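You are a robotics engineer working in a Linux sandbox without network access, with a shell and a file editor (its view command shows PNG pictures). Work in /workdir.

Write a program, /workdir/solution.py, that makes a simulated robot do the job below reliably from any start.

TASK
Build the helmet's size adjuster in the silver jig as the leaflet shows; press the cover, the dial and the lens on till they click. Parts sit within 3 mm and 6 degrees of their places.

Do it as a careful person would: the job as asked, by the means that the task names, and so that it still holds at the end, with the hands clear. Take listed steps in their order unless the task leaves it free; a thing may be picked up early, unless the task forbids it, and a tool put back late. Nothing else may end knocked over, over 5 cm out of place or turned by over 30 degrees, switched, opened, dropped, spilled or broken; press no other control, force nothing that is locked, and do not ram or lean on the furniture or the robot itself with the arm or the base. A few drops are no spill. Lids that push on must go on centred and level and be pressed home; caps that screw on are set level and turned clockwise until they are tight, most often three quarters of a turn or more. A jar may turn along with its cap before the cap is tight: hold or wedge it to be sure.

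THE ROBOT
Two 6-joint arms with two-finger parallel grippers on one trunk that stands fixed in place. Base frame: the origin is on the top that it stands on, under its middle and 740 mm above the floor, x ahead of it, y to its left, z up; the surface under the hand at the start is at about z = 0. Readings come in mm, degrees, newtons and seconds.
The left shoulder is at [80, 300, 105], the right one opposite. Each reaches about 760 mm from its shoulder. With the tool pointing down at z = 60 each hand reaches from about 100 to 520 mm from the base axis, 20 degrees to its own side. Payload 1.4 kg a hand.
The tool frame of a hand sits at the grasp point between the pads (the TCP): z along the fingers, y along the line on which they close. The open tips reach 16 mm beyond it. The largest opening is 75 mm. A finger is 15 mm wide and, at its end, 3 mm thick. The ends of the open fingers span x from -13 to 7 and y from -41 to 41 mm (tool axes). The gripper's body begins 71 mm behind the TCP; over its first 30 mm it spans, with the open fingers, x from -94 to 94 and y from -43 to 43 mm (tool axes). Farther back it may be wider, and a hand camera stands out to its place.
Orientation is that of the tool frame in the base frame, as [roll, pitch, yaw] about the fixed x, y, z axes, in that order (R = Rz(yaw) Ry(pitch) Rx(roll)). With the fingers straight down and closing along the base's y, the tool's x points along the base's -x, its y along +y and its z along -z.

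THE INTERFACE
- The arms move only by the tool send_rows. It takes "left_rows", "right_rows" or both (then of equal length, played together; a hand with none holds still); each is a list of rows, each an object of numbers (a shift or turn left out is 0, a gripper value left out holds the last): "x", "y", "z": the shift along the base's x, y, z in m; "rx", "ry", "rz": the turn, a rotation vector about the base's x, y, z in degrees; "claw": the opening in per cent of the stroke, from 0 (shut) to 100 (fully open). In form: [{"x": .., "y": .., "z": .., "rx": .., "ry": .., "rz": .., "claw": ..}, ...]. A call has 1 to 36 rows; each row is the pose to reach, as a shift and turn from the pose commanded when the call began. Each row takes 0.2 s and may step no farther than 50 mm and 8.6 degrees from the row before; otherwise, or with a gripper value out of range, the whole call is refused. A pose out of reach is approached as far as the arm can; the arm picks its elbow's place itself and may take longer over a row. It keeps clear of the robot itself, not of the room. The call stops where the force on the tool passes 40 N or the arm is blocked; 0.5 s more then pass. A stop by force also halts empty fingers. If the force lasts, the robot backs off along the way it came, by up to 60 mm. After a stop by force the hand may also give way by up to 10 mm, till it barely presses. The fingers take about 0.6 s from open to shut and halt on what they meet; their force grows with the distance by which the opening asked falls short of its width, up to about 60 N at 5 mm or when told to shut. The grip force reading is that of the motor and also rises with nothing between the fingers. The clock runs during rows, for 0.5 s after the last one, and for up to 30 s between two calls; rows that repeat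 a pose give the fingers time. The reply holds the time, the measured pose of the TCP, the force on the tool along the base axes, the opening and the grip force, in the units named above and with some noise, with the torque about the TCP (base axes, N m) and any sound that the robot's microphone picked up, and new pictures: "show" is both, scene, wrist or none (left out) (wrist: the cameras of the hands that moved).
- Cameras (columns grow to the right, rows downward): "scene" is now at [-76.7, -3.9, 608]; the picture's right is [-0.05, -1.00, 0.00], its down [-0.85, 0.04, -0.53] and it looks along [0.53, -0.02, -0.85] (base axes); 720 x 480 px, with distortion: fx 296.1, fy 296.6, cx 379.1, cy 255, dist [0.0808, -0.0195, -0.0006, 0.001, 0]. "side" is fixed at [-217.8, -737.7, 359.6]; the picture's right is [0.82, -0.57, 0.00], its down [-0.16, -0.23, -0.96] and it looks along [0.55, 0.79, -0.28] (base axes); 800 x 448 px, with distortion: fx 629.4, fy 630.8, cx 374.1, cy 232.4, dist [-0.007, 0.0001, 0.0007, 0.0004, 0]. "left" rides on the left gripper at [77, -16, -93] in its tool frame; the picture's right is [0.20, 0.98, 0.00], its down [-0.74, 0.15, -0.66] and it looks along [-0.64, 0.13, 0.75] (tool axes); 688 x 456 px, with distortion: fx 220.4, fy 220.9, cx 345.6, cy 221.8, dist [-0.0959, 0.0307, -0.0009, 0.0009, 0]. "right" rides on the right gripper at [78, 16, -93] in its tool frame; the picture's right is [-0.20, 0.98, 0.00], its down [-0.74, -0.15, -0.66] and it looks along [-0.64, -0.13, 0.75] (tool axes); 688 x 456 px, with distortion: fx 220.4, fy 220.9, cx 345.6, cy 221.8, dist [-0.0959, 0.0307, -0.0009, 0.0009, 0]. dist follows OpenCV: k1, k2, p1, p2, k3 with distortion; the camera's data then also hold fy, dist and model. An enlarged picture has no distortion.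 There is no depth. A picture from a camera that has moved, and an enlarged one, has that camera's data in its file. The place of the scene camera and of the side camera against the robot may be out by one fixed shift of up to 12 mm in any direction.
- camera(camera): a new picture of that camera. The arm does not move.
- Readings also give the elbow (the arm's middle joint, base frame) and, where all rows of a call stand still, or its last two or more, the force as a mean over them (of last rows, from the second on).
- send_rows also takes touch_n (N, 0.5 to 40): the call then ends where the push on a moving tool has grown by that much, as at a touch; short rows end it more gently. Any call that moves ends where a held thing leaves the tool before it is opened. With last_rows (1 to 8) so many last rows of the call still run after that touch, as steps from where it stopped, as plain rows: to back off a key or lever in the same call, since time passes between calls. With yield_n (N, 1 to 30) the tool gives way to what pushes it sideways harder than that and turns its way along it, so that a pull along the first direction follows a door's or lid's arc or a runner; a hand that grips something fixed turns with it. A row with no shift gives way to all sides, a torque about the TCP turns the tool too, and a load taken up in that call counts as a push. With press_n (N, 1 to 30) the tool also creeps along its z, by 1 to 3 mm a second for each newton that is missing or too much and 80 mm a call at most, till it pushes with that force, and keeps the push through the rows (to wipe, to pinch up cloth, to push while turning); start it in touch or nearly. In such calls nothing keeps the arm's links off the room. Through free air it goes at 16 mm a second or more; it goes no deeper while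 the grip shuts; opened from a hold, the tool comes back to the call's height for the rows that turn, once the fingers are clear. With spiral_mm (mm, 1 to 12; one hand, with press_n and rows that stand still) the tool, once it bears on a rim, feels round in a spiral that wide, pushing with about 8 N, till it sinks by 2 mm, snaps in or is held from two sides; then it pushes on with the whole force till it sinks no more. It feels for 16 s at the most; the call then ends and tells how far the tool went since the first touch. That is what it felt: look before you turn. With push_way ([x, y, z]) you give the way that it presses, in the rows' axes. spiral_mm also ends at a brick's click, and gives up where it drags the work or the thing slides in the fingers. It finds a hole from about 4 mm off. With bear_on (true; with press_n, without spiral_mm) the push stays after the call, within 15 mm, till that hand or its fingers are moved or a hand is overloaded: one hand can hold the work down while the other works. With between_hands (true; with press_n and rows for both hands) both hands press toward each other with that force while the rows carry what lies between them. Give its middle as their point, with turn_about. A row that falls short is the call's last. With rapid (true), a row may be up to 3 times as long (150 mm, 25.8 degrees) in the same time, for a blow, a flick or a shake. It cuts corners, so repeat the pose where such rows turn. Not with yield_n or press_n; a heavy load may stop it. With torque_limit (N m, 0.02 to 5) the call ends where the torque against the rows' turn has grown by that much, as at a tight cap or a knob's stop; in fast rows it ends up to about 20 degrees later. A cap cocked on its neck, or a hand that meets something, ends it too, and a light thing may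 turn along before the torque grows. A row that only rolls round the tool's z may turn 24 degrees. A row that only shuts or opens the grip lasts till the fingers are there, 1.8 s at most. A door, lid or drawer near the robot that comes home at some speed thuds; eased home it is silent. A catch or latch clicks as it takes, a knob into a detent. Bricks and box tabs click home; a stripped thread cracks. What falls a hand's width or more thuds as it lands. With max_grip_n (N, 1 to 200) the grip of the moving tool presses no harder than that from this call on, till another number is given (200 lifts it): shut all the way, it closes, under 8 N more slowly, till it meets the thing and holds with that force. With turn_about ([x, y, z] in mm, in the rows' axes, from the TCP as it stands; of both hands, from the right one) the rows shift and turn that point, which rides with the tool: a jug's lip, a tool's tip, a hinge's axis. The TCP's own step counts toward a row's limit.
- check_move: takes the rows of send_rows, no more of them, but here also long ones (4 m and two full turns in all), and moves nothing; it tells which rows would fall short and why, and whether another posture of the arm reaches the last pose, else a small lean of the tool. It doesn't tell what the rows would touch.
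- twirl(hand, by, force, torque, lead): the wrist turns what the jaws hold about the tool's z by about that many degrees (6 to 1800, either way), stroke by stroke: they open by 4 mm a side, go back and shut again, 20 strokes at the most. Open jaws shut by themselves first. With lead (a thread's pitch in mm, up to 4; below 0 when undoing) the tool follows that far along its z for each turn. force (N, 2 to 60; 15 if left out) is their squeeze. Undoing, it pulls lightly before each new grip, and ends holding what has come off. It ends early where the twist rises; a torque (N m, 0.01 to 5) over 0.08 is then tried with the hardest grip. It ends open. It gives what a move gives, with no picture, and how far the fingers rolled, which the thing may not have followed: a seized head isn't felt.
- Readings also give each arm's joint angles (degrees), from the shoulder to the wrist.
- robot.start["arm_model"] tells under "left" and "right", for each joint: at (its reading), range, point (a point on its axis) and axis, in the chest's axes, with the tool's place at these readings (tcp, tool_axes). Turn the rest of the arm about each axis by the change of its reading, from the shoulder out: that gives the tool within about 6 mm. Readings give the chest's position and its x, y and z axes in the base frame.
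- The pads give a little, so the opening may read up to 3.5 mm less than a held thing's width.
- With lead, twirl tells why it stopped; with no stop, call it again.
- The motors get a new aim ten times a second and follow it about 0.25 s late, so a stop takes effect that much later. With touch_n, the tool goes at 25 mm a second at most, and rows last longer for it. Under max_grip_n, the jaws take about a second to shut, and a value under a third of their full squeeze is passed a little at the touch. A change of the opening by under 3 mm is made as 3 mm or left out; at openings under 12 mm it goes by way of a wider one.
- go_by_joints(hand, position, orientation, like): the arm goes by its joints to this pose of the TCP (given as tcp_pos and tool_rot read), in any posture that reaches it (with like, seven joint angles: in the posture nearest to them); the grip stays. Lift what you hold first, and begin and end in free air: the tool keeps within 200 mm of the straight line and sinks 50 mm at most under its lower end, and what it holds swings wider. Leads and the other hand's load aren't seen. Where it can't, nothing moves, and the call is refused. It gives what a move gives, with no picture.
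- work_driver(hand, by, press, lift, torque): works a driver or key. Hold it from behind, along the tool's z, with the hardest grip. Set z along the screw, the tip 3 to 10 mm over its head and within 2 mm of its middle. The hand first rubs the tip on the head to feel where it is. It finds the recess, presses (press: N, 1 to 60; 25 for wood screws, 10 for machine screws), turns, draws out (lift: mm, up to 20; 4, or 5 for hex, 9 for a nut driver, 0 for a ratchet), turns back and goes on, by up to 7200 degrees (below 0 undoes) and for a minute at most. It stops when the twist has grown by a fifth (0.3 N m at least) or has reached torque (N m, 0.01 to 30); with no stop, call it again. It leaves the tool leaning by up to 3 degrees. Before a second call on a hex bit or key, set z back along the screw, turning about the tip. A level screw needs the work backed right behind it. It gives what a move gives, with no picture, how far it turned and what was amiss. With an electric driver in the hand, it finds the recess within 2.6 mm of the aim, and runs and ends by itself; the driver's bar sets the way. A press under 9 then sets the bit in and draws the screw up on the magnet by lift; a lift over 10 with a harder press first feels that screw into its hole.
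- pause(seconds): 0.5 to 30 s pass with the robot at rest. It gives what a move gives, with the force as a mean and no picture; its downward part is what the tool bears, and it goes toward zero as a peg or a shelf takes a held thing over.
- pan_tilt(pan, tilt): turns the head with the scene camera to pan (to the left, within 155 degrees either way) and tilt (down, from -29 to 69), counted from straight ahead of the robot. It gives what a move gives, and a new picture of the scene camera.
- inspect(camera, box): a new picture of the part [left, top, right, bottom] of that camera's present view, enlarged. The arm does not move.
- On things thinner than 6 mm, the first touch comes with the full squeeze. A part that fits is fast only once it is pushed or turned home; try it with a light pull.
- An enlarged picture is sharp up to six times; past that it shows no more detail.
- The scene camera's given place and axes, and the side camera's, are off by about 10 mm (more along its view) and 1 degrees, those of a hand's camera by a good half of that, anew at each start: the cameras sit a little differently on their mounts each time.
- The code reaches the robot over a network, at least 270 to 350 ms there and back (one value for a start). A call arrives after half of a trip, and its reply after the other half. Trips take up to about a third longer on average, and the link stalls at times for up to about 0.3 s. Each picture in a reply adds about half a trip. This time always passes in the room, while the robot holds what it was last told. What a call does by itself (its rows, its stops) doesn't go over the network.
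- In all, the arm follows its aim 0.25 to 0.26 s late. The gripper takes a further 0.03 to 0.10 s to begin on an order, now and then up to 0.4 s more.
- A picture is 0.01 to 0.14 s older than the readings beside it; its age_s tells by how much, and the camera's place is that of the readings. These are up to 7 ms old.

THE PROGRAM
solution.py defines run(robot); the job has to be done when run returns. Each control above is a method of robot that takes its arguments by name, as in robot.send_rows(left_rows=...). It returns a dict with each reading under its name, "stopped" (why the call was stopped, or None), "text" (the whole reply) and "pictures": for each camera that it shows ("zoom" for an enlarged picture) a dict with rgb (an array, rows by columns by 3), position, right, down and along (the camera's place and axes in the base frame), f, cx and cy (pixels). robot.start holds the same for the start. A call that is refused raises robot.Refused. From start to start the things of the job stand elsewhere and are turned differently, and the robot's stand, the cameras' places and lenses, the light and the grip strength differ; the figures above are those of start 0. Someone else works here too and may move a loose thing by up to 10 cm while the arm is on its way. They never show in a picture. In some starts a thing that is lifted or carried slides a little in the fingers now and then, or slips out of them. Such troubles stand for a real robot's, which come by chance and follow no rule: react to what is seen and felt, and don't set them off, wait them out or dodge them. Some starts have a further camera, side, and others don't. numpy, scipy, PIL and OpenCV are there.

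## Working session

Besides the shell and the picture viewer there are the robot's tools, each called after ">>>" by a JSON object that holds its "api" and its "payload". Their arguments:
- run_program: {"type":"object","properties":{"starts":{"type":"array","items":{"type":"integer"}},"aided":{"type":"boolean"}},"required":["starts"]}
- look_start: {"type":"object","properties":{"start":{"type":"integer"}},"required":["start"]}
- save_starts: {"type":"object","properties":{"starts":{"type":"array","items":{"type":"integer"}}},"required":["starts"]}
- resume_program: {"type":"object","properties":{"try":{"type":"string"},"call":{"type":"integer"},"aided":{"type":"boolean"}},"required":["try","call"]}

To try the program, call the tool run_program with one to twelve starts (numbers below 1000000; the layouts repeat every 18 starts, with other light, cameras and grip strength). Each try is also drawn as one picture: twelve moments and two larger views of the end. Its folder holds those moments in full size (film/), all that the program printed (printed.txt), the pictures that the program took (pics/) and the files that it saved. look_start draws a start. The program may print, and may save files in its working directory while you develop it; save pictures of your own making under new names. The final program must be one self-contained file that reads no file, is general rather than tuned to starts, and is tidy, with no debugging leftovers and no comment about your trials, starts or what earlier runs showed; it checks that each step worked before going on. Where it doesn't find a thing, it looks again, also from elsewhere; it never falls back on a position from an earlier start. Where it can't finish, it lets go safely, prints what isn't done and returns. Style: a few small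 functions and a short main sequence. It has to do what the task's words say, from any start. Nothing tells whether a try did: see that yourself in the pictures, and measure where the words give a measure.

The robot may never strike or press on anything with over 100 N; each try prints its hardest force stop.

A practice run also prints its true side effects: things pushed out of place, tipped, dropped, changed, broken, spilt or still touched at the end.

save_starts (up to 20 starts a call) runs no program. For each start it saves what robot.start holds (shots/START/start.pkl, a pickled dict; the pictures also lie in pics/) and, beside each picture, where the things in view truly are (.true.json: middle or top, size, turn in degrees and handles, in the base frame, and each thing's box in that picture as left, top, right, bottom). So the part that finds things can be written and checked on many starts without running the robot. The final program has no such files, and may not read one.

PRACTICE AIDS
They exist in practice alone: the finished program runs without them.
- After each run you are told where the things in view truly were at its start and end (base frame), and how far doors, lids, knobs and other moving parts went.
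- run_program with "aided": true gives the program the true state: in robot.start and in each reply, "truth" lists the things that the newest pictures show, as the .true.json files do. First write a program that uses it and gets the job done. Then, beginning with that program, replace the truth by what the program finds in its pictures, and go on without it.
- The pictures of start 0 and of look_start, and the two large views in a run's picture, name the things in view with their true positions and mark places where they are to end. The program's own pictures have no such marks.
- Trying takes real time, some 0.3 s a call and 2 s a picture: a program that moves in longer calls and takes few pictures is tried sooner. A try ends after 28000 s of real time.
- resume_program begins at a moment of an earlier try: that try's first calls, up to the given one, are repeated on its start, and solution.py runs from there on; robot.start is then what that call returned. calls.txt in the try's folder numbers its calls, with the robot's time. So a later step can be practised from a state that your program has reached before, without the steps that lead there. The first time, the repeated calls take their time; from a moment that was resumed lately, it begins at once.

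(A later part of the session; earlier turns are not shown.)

View /workdir/v/sp234.png

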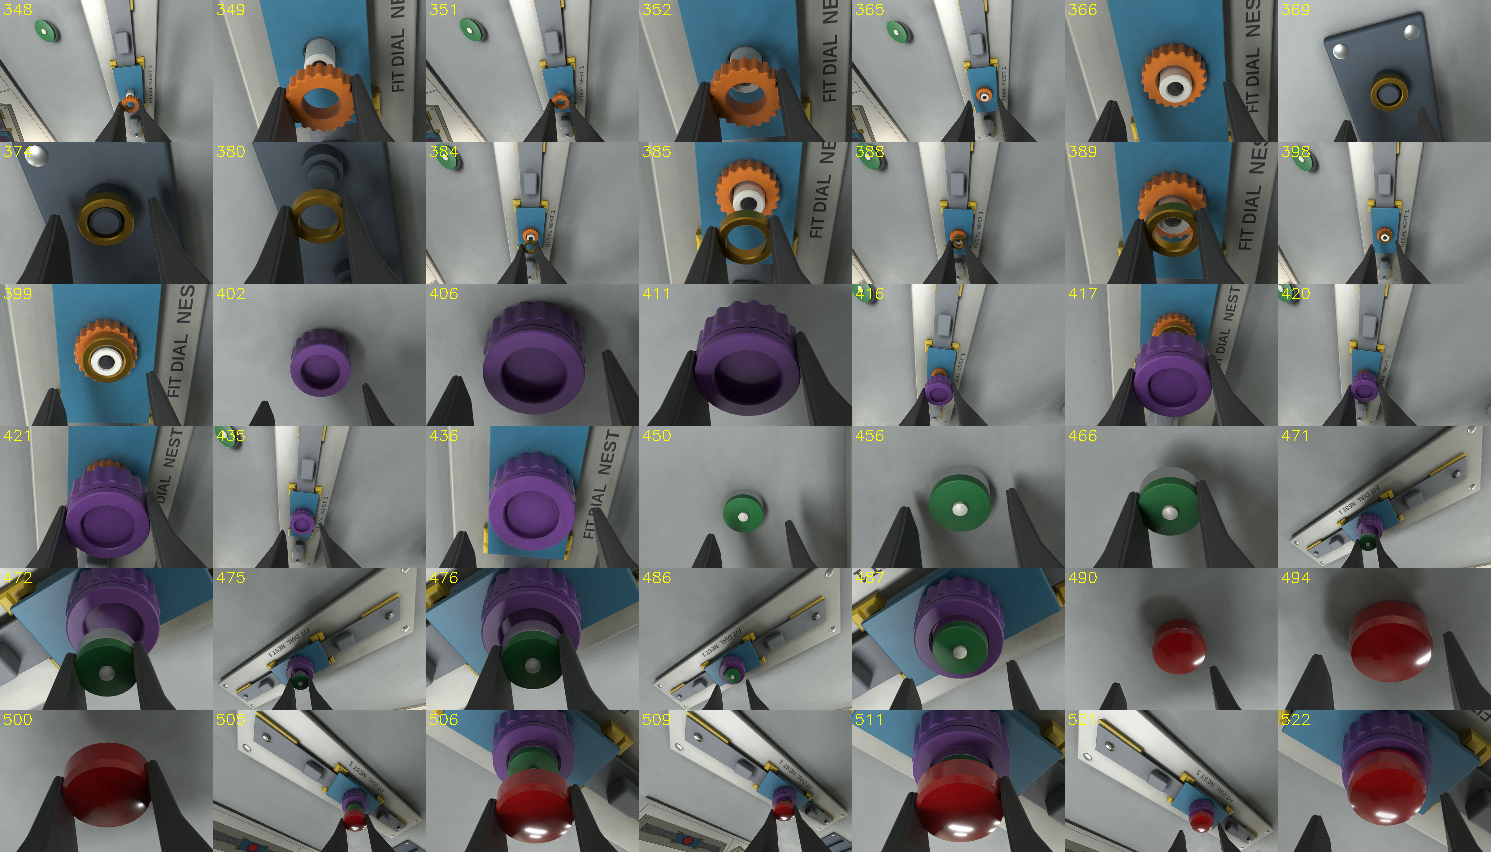

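View /workdir/v/sp222.png

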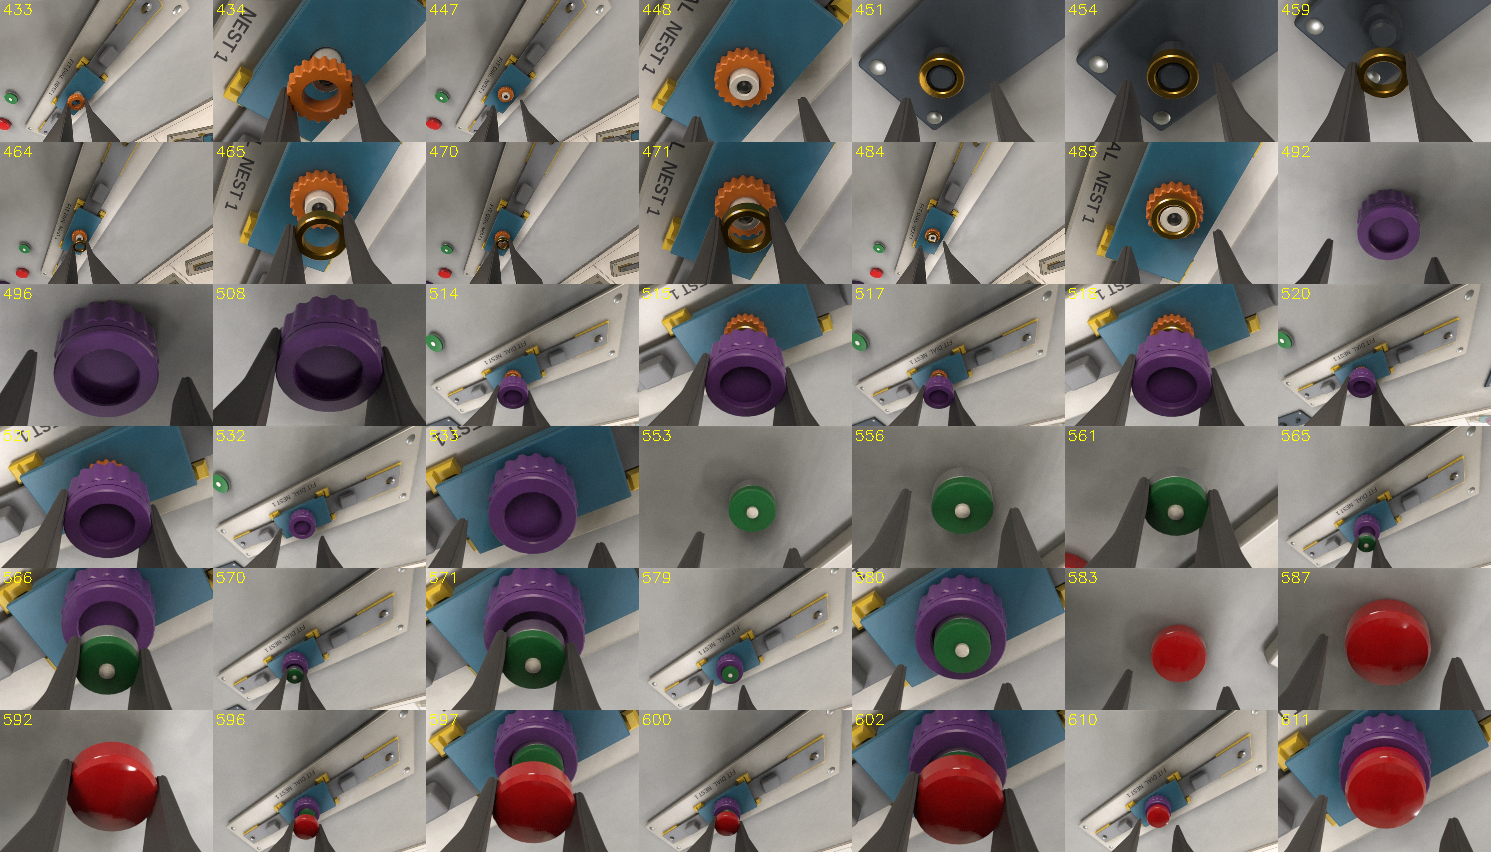

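View /workdir/v/sp224.png

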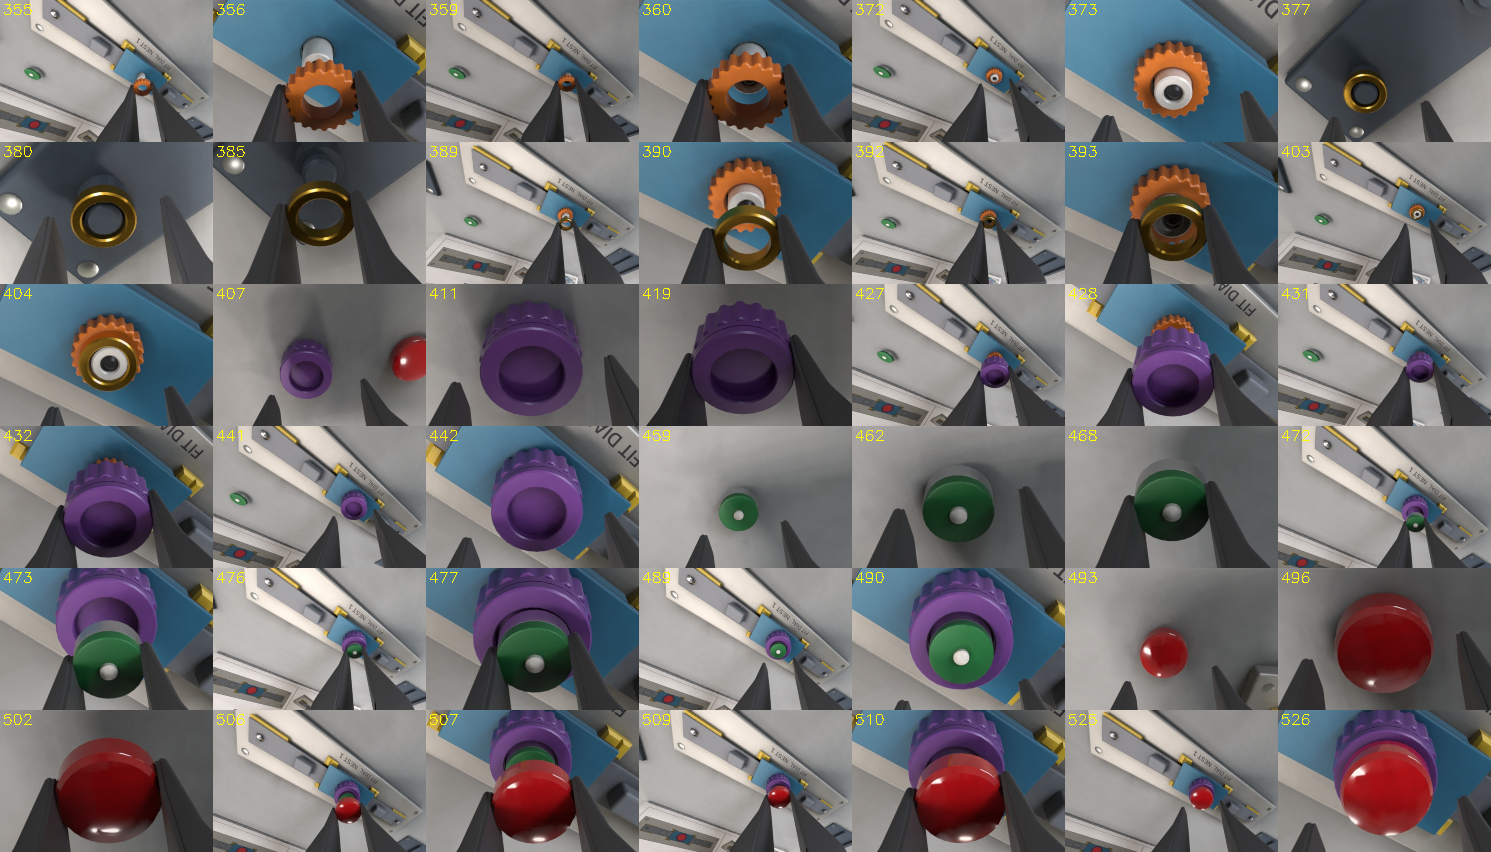

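```bash
cd /workdir; ls v | head -80
```

```text
a.png
b.png
c.png
f0.jpg
f1.jpg
f10.jpg
f11.jpg
f12.jpg
f13.jpg
f14.jpg
f15.jpg
f16.jpg
f17.jpg
f2.jpg
f3.jpg
f4.jpg
f5.jpg
f6.jpg
f7.jpg
f8.jpg
f9.jpg
l0.png
l10.png
l14.png
l3.png
lying.pkl
o1
o2
pin.pkl
res.pkl
sp222.png
sp224.png
sp234.png
t1.png
t2.png
t3.png
t37.txt
```

```bash
cd /workdir && python - <<'E'
import cv2, glob, numpy as np
for f in sorted(glob.glob('runs/00[1-3]*/pics/*zoom.png'))[:14]:
    print(f, cv2.imread(f).shape)
fs=sorted(glob.glob('runs/001*/pics/*zoom.png'))[:4]
if fs:
    ims=[cv2.resize(cv2.imread(f),(720,480)) for f in fs]
    while len(ims)<4: ims.append(ims[0]*0)
    cv2.imwrite('v/a.png',np.vstack([np.hstack(ims[:2]),np.hstack(ims[2:])]))
E
```

```text
runs/002_start0/pics/001_zoom.png (482, 720, 3)
runs/002_start0/pics/002_zoom.png (482, 720, 3)
runs/002_start0/pics/003_zoom.png (482, 720, 3)
runs/002_start0/pics/004_zoom.png (482, 720, 3)
runs/002_start0/pics/005_zoom.png (482, 720, 3)
runs/002_start0/pics/006_zoom.png (482, 720, 3)
runs/002_start0/pics/007_zoom.png (482, 720, 3)
runs/002_start0/pics/008_zoom.png (482, 720, 3)
runs/002_start0/pics/009_zoom.png (482, 720, 3)
runs/002_start0/pics/010_zoom.png (482, 720, 3)
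runs/002_start0/pics/011_zoom.png (482, 720, 3)
```

View /workdir/v/a.png

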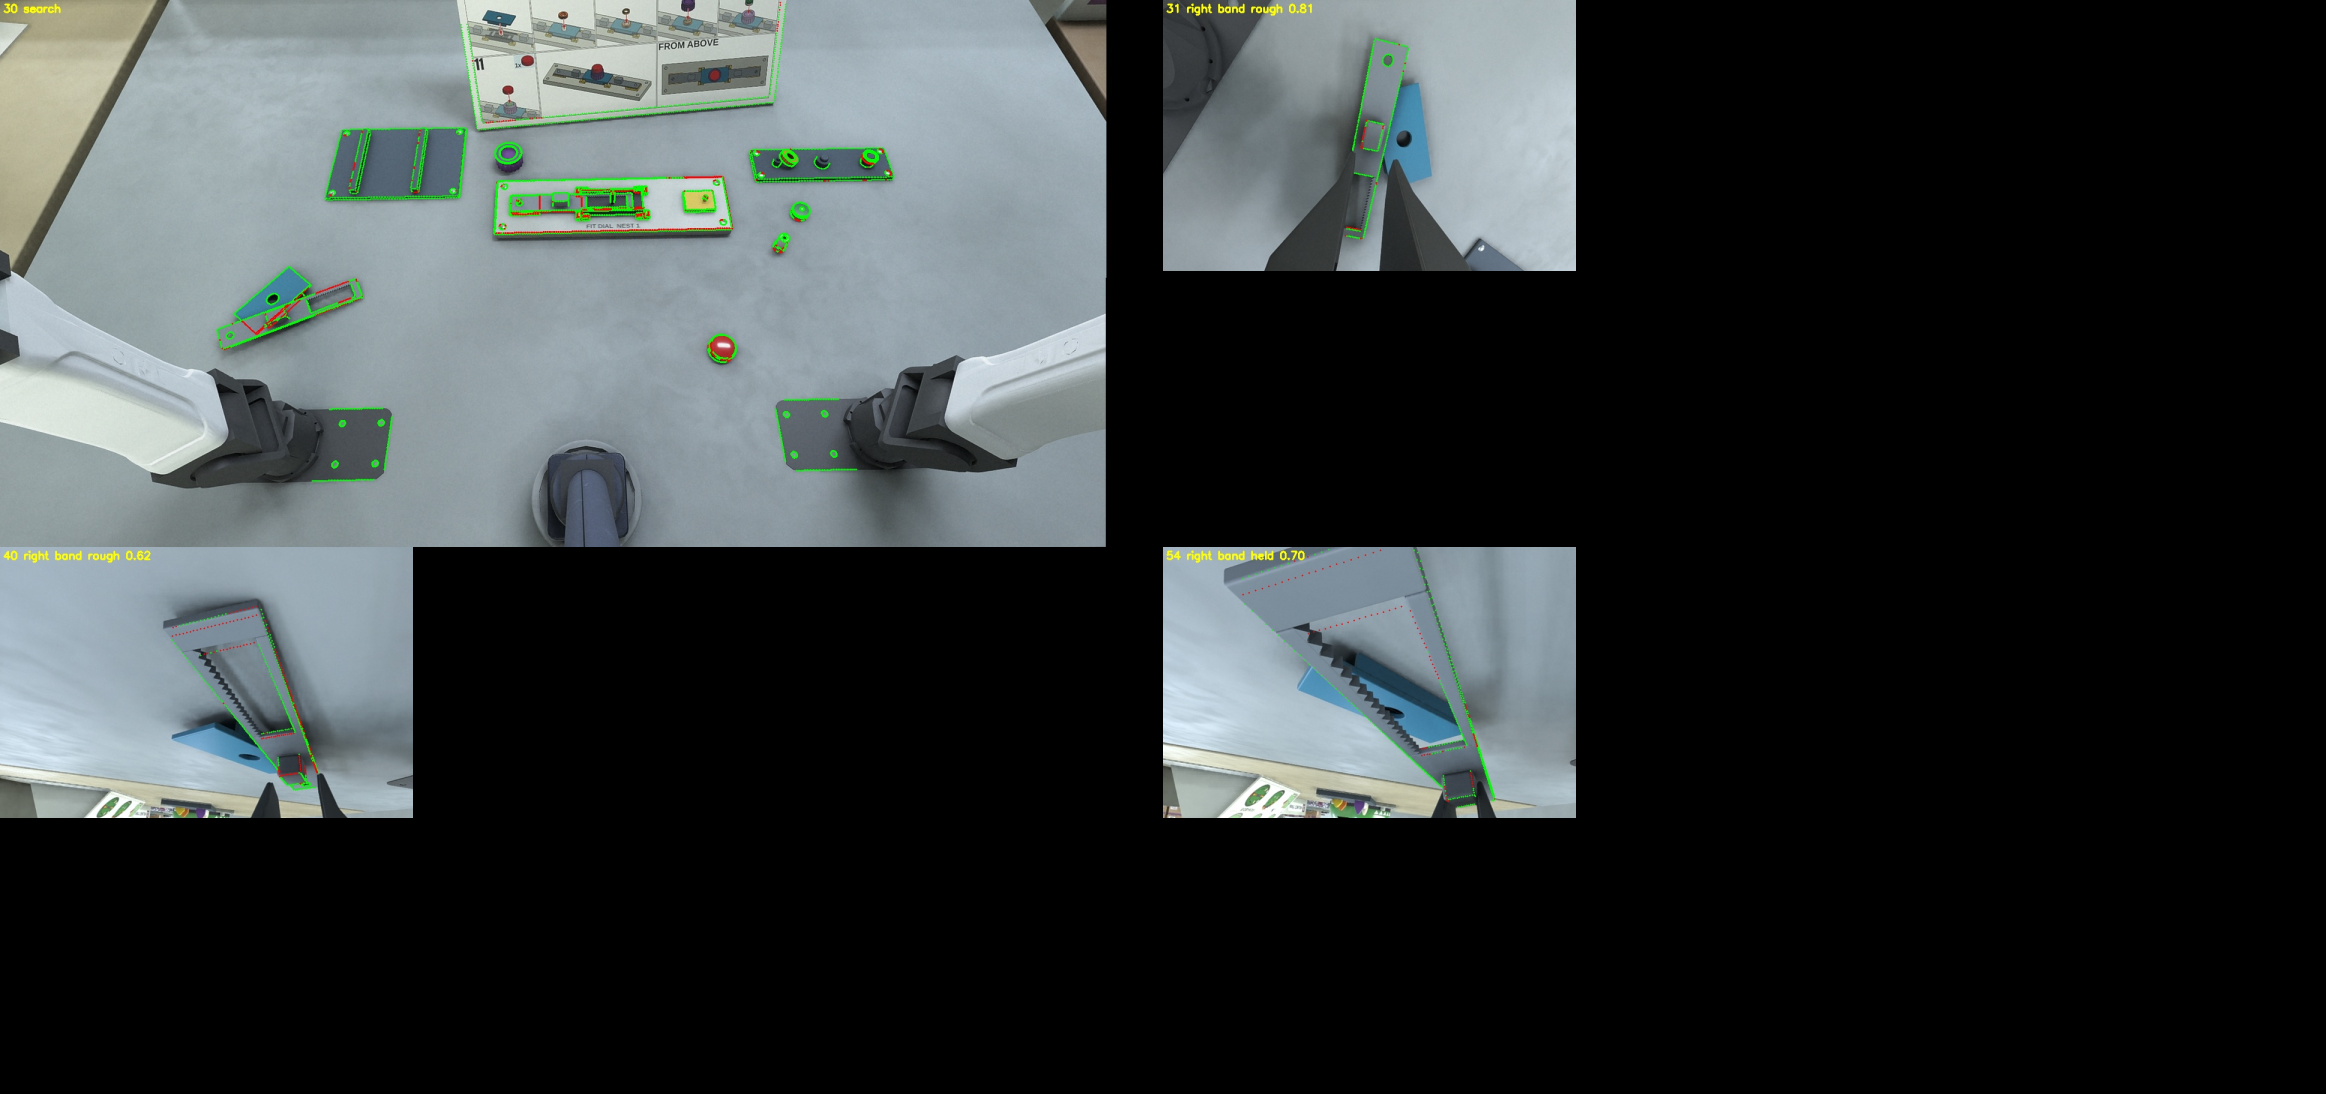

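```bash
cd /workdir && python - <<'E'
import cv2, glob, numpy as np
fs=sorted(glob.glob('runs/002*/pics/*zoom.png'))[:6]
ims=[cv2.resize(cv2.imread(f),(640,428)) for f in fs]
cv2.imwrite('v/leaf.png',np.vstack([np.hstack(ims[:3]),np.hstack(ims[3:])]))
E
```

```text
(no output)
```

View /workdir/v/leaf.png

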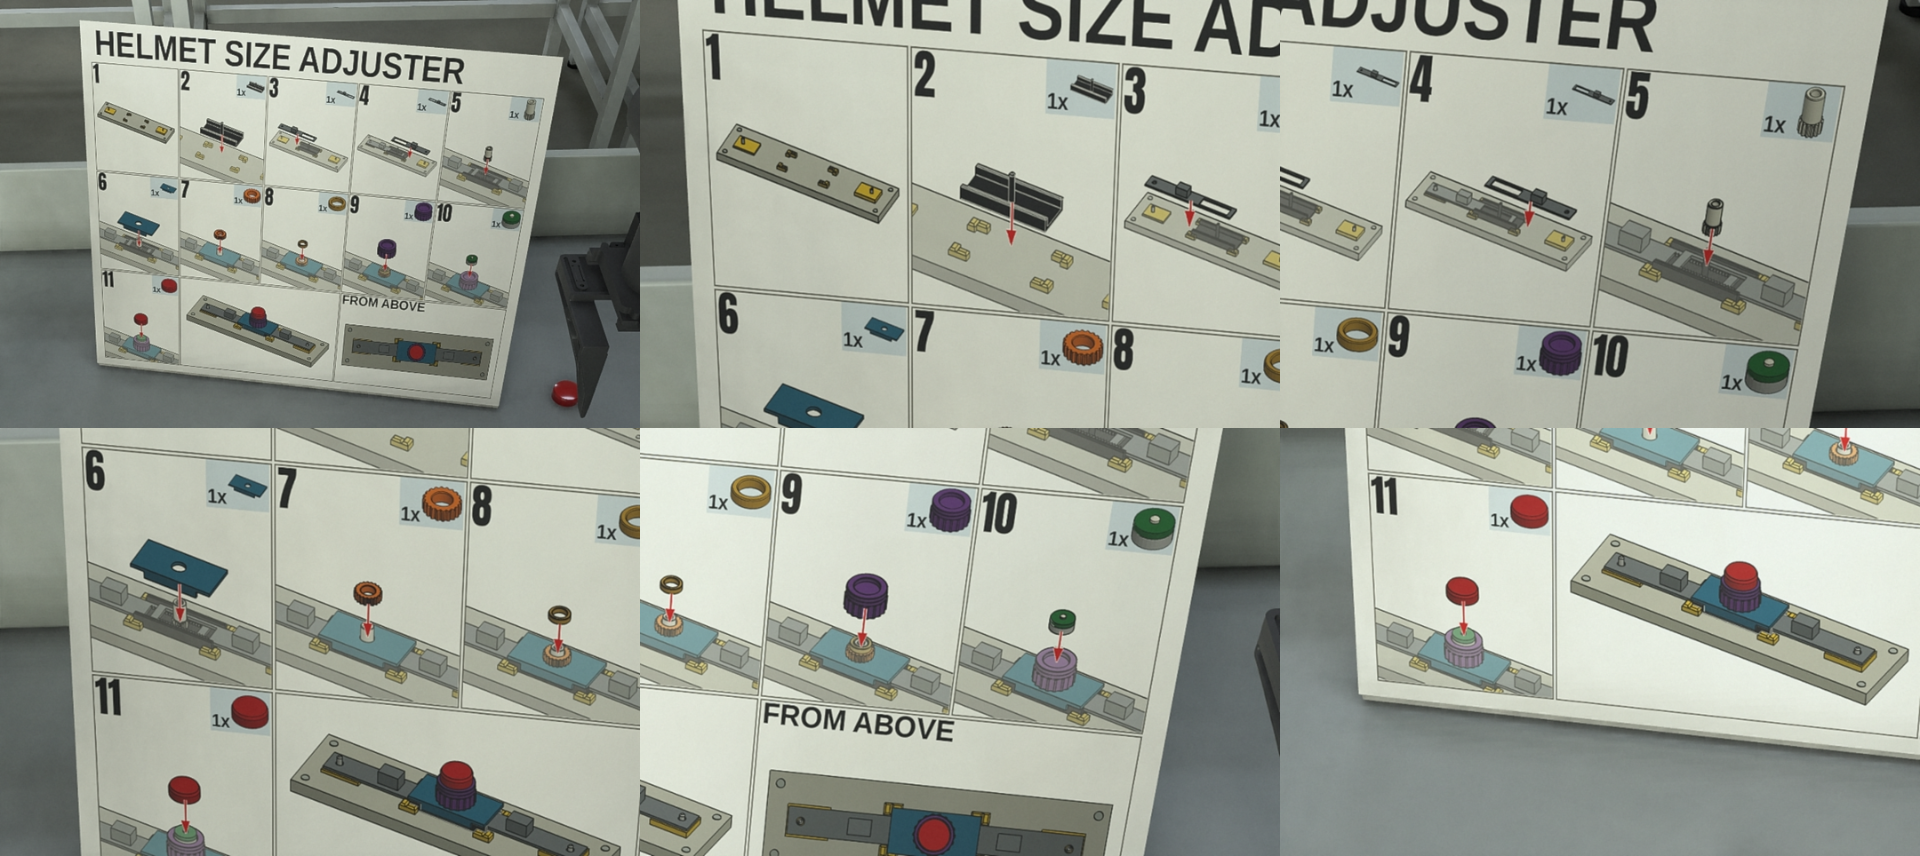

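>>> {"api": "run_program", "payload": {"starts": [229,230,231,232,256,299,247,248,249,250,274,317]}}

```text
start 229: the program ran to its end; ended at 786 s after 521 calls; force stops 0; side effects: none; picture: runs/052_start229/film.png
truly, at the start (base frame, mm): adjuster housing middle [221.0, 117.0, 13.0], turned 112.0 degrees; toothed band middle [169.0, 234.0, 7.0], turned -178.0 degrees; toothed band middle [367.0, 290.0, 7.0], turned -14.0 degrees; pinion middle [134.0, -98.0, 12.0], turned -39.0 degrees; ratchet ring middle [305.0, -370.0, 18.0], turned -90.0 degrees; brass spacer middle [305.0, -430.0, 17.0], turned -90.0 degrees; lamp board middle [394.0, -139.0, 5.0], turned -100.0 degrees; adjuster cover middle [125.0, 60.0, 5.0], turned -31.0 degrees; ribbed dial middle [173.0, -489.0, 10.0], turned -168.0 degrees; lamp lens middle [235.0, -289.0, 6.0], turned -11.0 degrees; leaflet middle [541.0, -82.0, 133.0], turned -87.0 degrees
truly, at the end (base frame, mm): adjuster housing middle [240.0, -90.0, 25.0], turned 90.0 degrees; toothed band middle [241.0, -39.0, 22.0], turned -90.0 degrees; toothed band middle [240.0, -141.0, 25.0], turned 90.0 degrees; ratchet ring middle [241.0, -91.0, 30.0], turned -34.0 degrees; brass spacer middle [241.0, -91.0, 36.0], turned -12.0 degrees; lamp board middle [240.0, -91.0, 47.0], turned -104.0 degrees; adjuster cover middle [240.0, -90.0, 21.0], turned -90.0 degrees; ribbed dial middle [240.0, -90.0, 36.0], turned -72.0 degrees; lamp lens middle [240.0, -90.0, 52.0], turned -12.0 degrees
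The size adjuster is built.

start 230: the program ran to its end; ended at 795 s after 525 calls; force stops 0; side effects: none; picture: runs/052_start230/film.png
truly, at the start (base frame, mm): adjuster housing middle [156.0, 72.0, 13.0], turned -168.0 degrees; toothed band middle [433.0, -182.0, 14.0], turned 136.0 degrees; toothed band middle [383.0, 224.0, 14.0], turned -21.0 degrees; pinion middle [429.0, -87.0, 12.0], turned -123.0 degrees; ratchet ring middle [405.0, -420.0, 18.0], turned -90.0 degrees; brass spacer middle [405.0, -480.0, 17.0], turned -90.0 degrees; lamp board middle [192.0, -423.0, 5.0], turned -18.0 degrees; adjuster cover middle [484.0, -10.0, 5.0], turned -138.0 degrees; ribbed dial middle [235.0, -128.0, 10.0], turned 51.0 degrees; lamp lens middle [467.0, -425.0, 6.0], turned -164.0 degrees; leaflet middle [647.0, -102.0, 133.0], turned -90.0 degrees
truly, at the end (base frame, mm): adjuster housing middle [340.0, -140.0, 25.0], turned -90.0 degrees; toothed band middle [340.0, -90.0, 22.0], turned -90.0 degrees; toothed band middle [340.0, -191.0, 25.0], turned 90.0 degrees; pinion middle [340.0, -139.0, 27.0], turned 171.0 degrees; ratchet ring middle [340.0, -139.0, 30.0], turned -50.0 degrees; brass spacer middle [339.0, -139.0, 36.0], turned -28.0 degrees; lamp board middle [340.0, -139.0, 47.0], turned 75.0 degrees; adjuster cover middle [340.0, -140.0, 21.0], turned -90.0 degrees; ribbed dial middle [340.0, -140.0, 36.0], turned 39.0 degrees; lamp lens middle [340.0, -140.0, 52.0], turned -125.0 degrees
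Trying again, as the cover isn't where it seemed to be.
The size adjuster is built.

start 231: the program ran to its end; ended at 880 s after 576 calls; force stops 0; side effects: none; picture: runs/052_start231/film.png
truly, at the start (base frame, mm): adjuster housing middle [246.0, 216.0, 13.0], turned 62.0 degrees; toothed band middle [250.0, -25.0, 14.0], turned 127.0 degrees; toothed band middle [396.0, 18.0, 15.0], turned 79.0 degrees; pinion middle [452.0, -237.0, 12.0], turned -100.0 degrees; ratchet ring middle [405.0, -270.0, 18.0], turned -90.0 degrees; brass spacer middle [405.0, -330.0, 17.0], turned -90.0 degrees; lamp board middle [459.0, -165.0, 5.0], turned -154.0 degrees; adjuster cover middle [217.0, 123.0, 5.0], turned 16.0 degrees; ribbed dial middle [277.0, -332.0, 10.0], turned 62.0 degrees; lamp lens middle [440.0, 1.0, 6.0], turned 161.0 degrees; leaflet middle [641.0, 103.0, 133.0], turned -98.0 degrees
truly, at the end (base frame, mm): adjuster housing middle [340.0, 10.0, 25.0], turned -90.0 degrees; toothed band middle [340.0, -40.0, 25.0], turned 90.0 degrees; toothed band middle [340.0, 61.0, 22.0], turned -90.0 degrees; pinion middle [341.0, 11.0, 27.0], turned 25.0 degrees; ratchet ring middle [340.0, 11.0, 30.0], turned -92.0 degrees; brass spacer middle [341.0, 12.0, 36.0], turned -88.0 degrees; lamp board middle [340.0, 11.0, 47.0], turned -72.0 degrees; adjuster cover middle [340.0, 10.0, 21.0], turned -90.0 degrees; ribbed dial middle [340.0, 10.0, 36.0], turned 54.0 degrees; lamp lens middle [340.0, 10.0, 52.0], turned 31.0 degrees
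The size adjuster is built.

start 232: the program ran to its end; ended at 741 s after 505 calls; force stops 0; side effects: none; picture: runs/052_start232/film.png
truly, at the start (base frame, mm): adjuster housing middle [162.0, 229.0, 13.0], turned 102.0 degrees; toothed band middle [226.0, 380.0, 7.0], turned -177.0 degrees; toothed band middle [372.0, 120.0, 14.0], turned 52.0 degrees; pinion middle [178.0, -355.0, 12.0], turned 70.0 degrees; ratchet ring middle [362.0, -230.0, 10.0], turned -104.0 degrees; brass spacer middle [355.0, -330.0, 17.0], turned -90.0 degrees; lamp board middle [152.0, -137.0, 5.0], turned -27.0 degrees; adjuster cover middle [239.0, 452.0, 5.0], turned 82.0 degrees; ribbed dial middle [420.0, -351.0, 10.0], turned -113.0 degrees; lamp lens middle [430.0, -207.0, 6.0], turned 64.0 degrees; leaflet middle [573.0, 69.0, 133.0], turned -82.0 degrees
truly, at the end (base frame, mm): adjuster housing middle [290.0, 10.0, 25.0], turned 90.0 degrees; toothed band middle [290.0, -40.0, 25.0], turned 90.0 degrees; toothed band middle [290.0, 60.0, 22.0], turned -90.0 degrees; pinion middle [290.0, 9.0, 27.0], turned -176.0 degrees; ratchet ring middle [291.0, 9.0, 30.0], turned -21.0 degrees; brass spacer middle [291.0, 9.0, 36.0], turned -14.0 degrees; lamp board middle [291.0, 10.0, 47.0], turned -66.0 degrees; adjuster cover middle [290.0, 10.0, 21.0], turned -90.0 degrees; ribbed dial middle [290.0, 10.0, 36.0], turned -41.0 degrees; lamp lens middle [290.0, 10.0, 52.0], turned 139.0 degrees
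Trying again, as the fingers missed the left band.
The size adjuster is built.

start 256: the program ran to its end; ended at 715 s after 484 calls; force stops 0; side effects: none; picture: runs/052_start256/film.png
truly, at the start (base frame, mm): adjuster housing middle [35.0, 147.0, 13.0], turned 32.0 degrees; toothed band middle [231.0, 352.0, 15.0], turned 164.0 degrees; toothed band middle [401.0, 317.0, 10.0], turned 1.0 degrees; pinion middle [190.0, 60.0, 12.0], turned -9.0 degrees; ratchet ring middle [305.0, -270.0, 18.0], turned -90.0 degrees; brass spacer middle [305.0, -330.0, 17.0], turned -90.0 degrees; lamp board middle [237.0, -194.0, 5.0], turned 112.0 degrees; adjuster cover middle [159.0, 224.0, 5.0], turned 172.0 degrees; ribbed dial middle [107.0, 60.0, 10.0], turned 20.0 degrees; lamp lens middle [377.0, -351.0, 6.0], turned 170.0 degrees; leaflet middle [547.0, -65.0, 133.0], turned -95.0 degrees
truly, at the end (base frame, mm): toothed band middle [239.0, -41.0, 25.0], turned 90.0 degrees; toothed band middle [239.0, 61.0, 22.0], turned -90.0 degrees; pinion middle [239.0, 10.0, 27.0], turned -58.0 degrees; ratchet ring middle [239.0, 10.0, 30.0], turned -32.0 degrees; brass spacer middle [239.0, 10.0, 36.0], turned 2.0 degrees; lamp board middle [239.0, 10.0, 47.0], turned -174.0 degrees; adjuster cover middle [240.0, 10.0, 21.0], turned -90.0 degrees; ribbed dial middle [240.0, 10.0, 36.0], turned 32.0 degrees; lamp lens middle [240.0, 10.0, 52.0], turned -179.0 degrees
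The size adjuster is built.

start 299: the program ran to its end; ended at 931 s after 585 calls; force stops 0; side effects: none; picture: runs/052_start299/film.png
truly, at the start (base frame, mm): adjuster housing middle [519.0, 191.0, 13.0], turned -102.0 degrees; toothed band middle [181.0, -150.0, 14.0], turned 19.0 degrees; toothed band middle [189.0, 159.0, 7.0], turned 101.0 degrees; pinion middle [313.0, -322.0, 7.0], turned -85.0 degrees; ratchet ring middle [352.0, -388.0, 14.0], turned -86.0 degrees; brass spacer middle [355.0, -430.0, 17.0], turned -90.0 degrees; lamp board middle [255.0, -429.0, 5.0], turned 113.0 degrees; adjuster cover middle [195.0, 256.0, 5.0], turned 160.0 degrees; ribbed dial middle [183.0, -43.0, 10.0], turned -114.0 degrees; lamp lens middle [431.0, -391.0, 6.0], turned 166.0 degrees; leaflet middle [559.0, -90.0, 133.0], turned -90.0 degrees
truly, at the end (base frame, mm): adjuster housing middle [290.0, -90.0, 25.0], turned -90.0 degrees; toothed band middle [290.0, -40.0, 22.0], turned -89.0 degrees; toothed band middle [290.0, -141.0, 25.0], turned 89.0 degrees; pinion middle [290.0, -91.0, 27.0], turned -146.0 degrees; ratchet ring middle [290.0, -90.0, 30.0], turned 22.0 degrees; brass spacer middle [290.0, -91.0, 36.0], turned -61.0 degrees; lamp board middle [291.0, -90.0, 47.0], turned -161.0 degrees; adjuster cover middle [290.0, -90.0, 21.0], turned 90.0 degrees; ribbed dial middle [290.0, -90.0, 36.0], turned -127.0 degrees; lamp lens middle [290.0, -90.0, 52.0], turned -70.0 degrees
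Trying again, as the pinion isn't where it seemed to be.
The size adjuster is built.

start 247: the program ran to its end; ended at 784 s after 507 calls; force stops 0; side effects: none; picture: runs/052_start247/film.png
truly, at the start (base frame, mm): adjuster housing middle [221.0, 117.0, 13.0], turned 112.0 degrees; toothed band middle [169.0, 234.0, 7.0], turned -178.0 degrees; toothed band middle [367.0, 290.0, 7.0], turned -14.0 degrees; pinion middle [134.0, -98.0, 12.0], turned -39.0 degrees; ratchet ring middle [305.0, -370.0, 18.0], turned -90.0 degrees; brass spacer middle [305.0, -430.0, 17.0], turned -90.0 degrees; lamp board middle [394.0, -139.0, 5.0], turned -100.0 degrees; adjuster cover middle [125.0, 60.0, 5.0], turned -31.0 degrees; ribbed dial middle [173.0, -489.0, 10.0], turned -168.0 degrees; lamp lens middle [235.0, -289.0, 6.0], turned -11.0 degrees; leaflet middle [541.0, -82.0, 133.0], turned -87.0 degrees
truly, at the end (base frame, mm): adjuster housing middle [240.0, -90.0, 25.0], turned 90.0 degrees; toothed band middle [241.0, -39.0, 22.0], turned -90.0 degrees; toothed band middle [240.0, -140.0, 25.0], turned 90.0 degrees; pinion middle [240.0, -89.0, 27.0], turned -57.0 degrees; ratchet ring middle [240.0, -89.0, 30.0], turned -29.0 degrees; brass spacer middle [240.0, -89.0, 36.0], turned 9.0 degrees; lamp board middle [241.0, -90.0, 47.0], turned -127.0 degrees; adjuster cover middle [240.0, -90.0, 21.0], turned -90.0 degrees; ribbed dial middle [240.0, -90.0, 36.0], turned -84.0 degrees; lamp lens middle [240.0, -90.0, 52.0], turned -14.0 degrees
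Trying again, as the dial isn't where it seemed to be.
The size adjuster is built.

start 248: the program ran to its end; ended at 706 s after 480 calls; force stops 0; side effects: none; picture: runs/052_start248/film.png
truly, at the start (base frame, mm): adjuster housing middle [156.0, 72.0, 13.0], turned -168.0 degrees; toothed band middle [433.0, -182.0, 14.0], turned 136.0 degrees; toothed band middle [383.0, 224.0, 14.0], turned -21.0 degrees; pinion middle [429.0, -87.0, 12.0], turned -123.0 degrees; ratchet ring middle [405.0, -420.0, 18.0], turned -90.0 degrees; brass spacer middle [405.0, -480.0, 17.0], turned -90.0 degrees; lamp board middle [192.0, -423.0, 5.0], turned -18.0 degrees; adjuster cover middle [484.0, -10.0, 5.0], turned -138.0 degrees; ribbed dial middle [235.0, -128.0, 10.0], turned 51.0 degrees; lamp lens middle [467.0, -425.0, 6.0], turned -164.0 degrees; leaflet middle [647.0, -102.0, 133.0], turned -90.0 degrees
truly, at the end (base frame, mm): adjuster housing middle [340.0, -140.0, 25.0], turned -90.0 degrees; toothed band middle [341.0, -90.0, 22.0], turned -90.0 degrees; toothed band middle [341.0, -190.0, 25.0], turned 90.0 degrees; pinion middle [340.0, -141.0, 27.0], turned -150.0 degrees; ratchet ring middle [341.0, -141.0, 30.0], turned -48.0 degrees; brass spacer middle [340.0, -141.0, 36.0], turned -90.0 degrees; lamp board middle [341.0, -140.0, 47.0], turned 68.0 degrees; adjuster cover middle [340.0, -140.0, 21.0], turned -90.0 degrees; ribbed dial middle [340.0, -140.0, 36.0], turned 30.0 degrees; lamp lens middle [340.0, -140.0, 52.0], turned -137.0 degrees
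The size adjuster is built.

start 249: the program ran to its end; ended at 834 s after 519 calls; force stops 0; side effects: none; picture: runs/052_start249/film.png
truly, at the start (base frame, mm): adjuster housing middle [246.0, 216.0, 13.0], turned 62.0 degrees; toothed band middle [250.0, -25.0, 14.0], turned 127.0 degrees; toothed band middle [396.0, 18.0, 15.0], turned 79.0 degrees; pinion middle [452.0, -237.0, 12.0], turned -100.0 degrees; ratchet ring middle [405.0, -270.0, 18.0], turned -90.0 degrees; brass spacer middle [405.0, -330.0, 17.0], turned -90.0 degrees; lamp board middle [459.0, -165.0, 5.0], turned -154.0 degrees; adjuster cover middle [217.0, 123.0, 5.0], turned 16.0 degrees; ribbed dial middle [277.0, -332.0, 10.0], turned 62.0 degrees; lamp lens middle [440.0, 1.0, 6.0], turned 161.0 degrees; leaflet middle [641.0, 103.0, 133.0], turned -98.0 degrees
truly, at the end (base frame, mm): adjuster housing middle [340.0, 10.0, 25.0], turned -90.0 degrees; toothed band middle [340.0, -40.0, 25.0], turned 90.0 degrees; toothed band middle [340.0, 61.0, 22.0], turned -89.0 degrees; pinion middle [340.0, 11.0, 27.0], turned -161.0 degrees; ratchet ring middle [340.0, 11.0, 30.0], turned 27.0 degrees; brass spacer middle [340.0, 11.0, 36.0], turned -26.0 degrees; lamp board middle [341.0, 11.0, 47.0], turned 15.0 degrees; adjuster cover middle [340.0, 10.0, 21.0], turned -90.0 degrees; ribbed dial middle [340.0, 10.0, 36.0], turned 45.0 degrees; lamp lens middle [340.0, 10.0, 52.0], turned 17.0 degrees
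The size adjuster is built.

start 250: the program ran to its end; ended at 737 s after 512 calls; force stops 0; side effects: none; picture: runs/052_start250/film.png
truly, at the start (base frame, mm): adjuster housing middle [162.0, 229.0, 13.0], turned 102.0 degrees; toothed band middle [226.0, 380.0, 7.0], turned -177.0 degrees; toothed band middle [372.0, 120.0, 14.0], turned 52.0 degrees; pinion middle [178.0, -355.0, 12.0], turned 70.0 degrees; ratchet ring middle [362.0, -230.0, 10.0], turned -104.0 degrees; brass spacer middle [355.0, -330.0, 17.0], turned -90.0 degrees; lamp board middle [152.0, -137.0, 5.0], turned -27.0 degrees; adjuster cover middle [239.0, 452.0, 5.0], turned 82.0 degrees; ribbed dial middle [420.0, -351.0, 10.0], turned -113.0 degrees; lamp lens middle [430.0, -207.0, 6.0], turned 64.0 degrees; leaflet middle [573.0, 69.0, 133.0], turned -82.0 degrees
truly, at the end (base frame, mm): adjuster housing middle [290.0, 10.0, 25.0], turned 90.0 degrees; toothed band middle [291.0, -40.0, 25.0], turned 90.0 degrees; toothed band middle [291.0, 60.0, 22.0], turned -90.0 degrees; pinion middle [290.0, 10.0, 27.0], turned -152.0 degrees; ratchet ring middle [290.0, 10.0, 30.0], turned 15.0 degrees; brass spacer middle [290.0, 10.0, 36.0], turned -12.0 degrees; lamp board middle [291.0, 10.0, 47.0], turned -51.0 degrees; adjuster cover middle [290.0, 10.0, 21.0], turned -90.0 degrees; ribbed dial middle [290.0, 10.0, 36.0], turned -42.0 degrees; lamp lens middle [290.0, 10.0, 52.0], turned 138.0 degrees
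Trying again, as the right band isn't where it seemed to be.
The size adjuster is built.

start 274: the program ran to its end; ended at 692 s after 490 calls; force stops 0; side effects: none; picture: runs/052_start274/film.png
truly, at the start (base frame, mm): adjuster housing middle [35.0, 147.0, 13.0], turned 32.0 degrees; toothed band middle [231.0, 352.0, 15.0], turned 164.0 degrees; toothed band middle [401.0, 317.0, 10.0], turned 1.0 degrees; pinion middle [190.0, 60.0, 12.0], turned -9.0 degrees; ratchet ring middle [305.0, -270.0, 18.0], turned -90.0 degrees; brass spacer middle [305.0, -330.0, 17.0], turned -90.0 degrees; lamp board middle [237.0, -194.0, 5.0], turned 112.0 degrees; adjuster cover middle [159.0, 224.0, 5.0], turned 172.0 degrees; ribbed dial middle [107.0, 60.0, 10.0], turned 20.0 degrees; lamp lens middle [377.0, -351.0, 6.0], turned 170.0 degrees; leaflet middle [547.0, -65.0, 133.0], turned -95.0 degrees
truly, at the end (base frame, mm): adjuster housing middle [240.0, 10.0, 25.0], turned 90.0 degrees; toothed band middle [240.0, -40.0, 25.0], turned 90.0 degrees; toothed band middle [240.0, 61.0, 22.0], turned -90.0 degrees; pinion middle [240.0, 10.0, 27.0], turned -84.0 degrees; ratchet ring middle [240.0, 10.0, 30.0], turned -45.0 degrees; brass spacer middle [239.0, 10.0, 36.0], turned -3.0 degrees; lamp board middle [239.0, 11.0, 47.0], turned 173.0 degrees; adjuster cover middle [240.0, 10.0, 21.0], turned -90.0 degrees; ribbed dial middle [240.0, 10.0, 36.0], turned 29.0 degrees; lamp lens middle [240.0, 10.0, 52.0], turned -176.0 degrees
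The size adjuster is built.

start 317: the program ran to its end; ended at 784 s after 513 calls; force stops 0; side effects: none; picture: runs/052_start317/film.png
truly, at the start (base frame, mm): adjuster housing middle [519.0, 191.0, 13.0], turned -102.0 degrees; toothed band middle [181.0, -150.0, 14.0], turned 19.0 degrees; toothed band middle [189.0, 159.0, 7.0], turned 101.0 degrees; pinion middle [313.0, -322.0, 7.0], turned -85.0 degrees; ratchet ring middle [352.0, -388.0, 14.0], turned -86.0 degrees; brass spacer middle [355.0, -430.0, 17.0], turned -90.0 degrees; lamp board middle [255.0, -429.0, 5.0], turned 113.0 degrees; adjuster cover middle [195.0, 256.0, 5.0], turned 160.0 degrees; ribbed dial middle [183.0, -43.0, 10.0], turned -114.0 degrees; lamp lens middle [431.0, -391.0, 6.0], turned 166.0 degrees; leaflet middle [559.0, -90.0, 133.0], turned -90.0 degrees
truly, at the end (base frame, mm): adjuster housing middle [290.0, -90.0, 25.0], turned -90.0 degrees; toothed band middle [291.0, -39.0, 22.0], turned -90.0 degrees; toothed band middle [291.0, -141.0, 25.0], turned 90.0 degrees; pinion middle [291.0, -90.0, 27.0], turned -151.0 degrees; ratchet ring middle [291.0, -90.0, 30.0], turned 27.0 degrees; brass spacer middle [291.0, -90.0, 36.0], turned -88.0 degrees; lamp board middle [290.0, -90.0, 47.0], turned -157.0 degrees; adjuster cover middle [290.0, -90.0, 21.0], turned 90.0 degrees; ribbed dial middle [290.0, -90.0, 36.0], turned -131.0 degrees; lamp lens middle [290.0, -90.0, 52.0], turned -71.0 degrees
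Trying again, as the lamp board isn't where it seemed to be.
The size adjuster is built.
```

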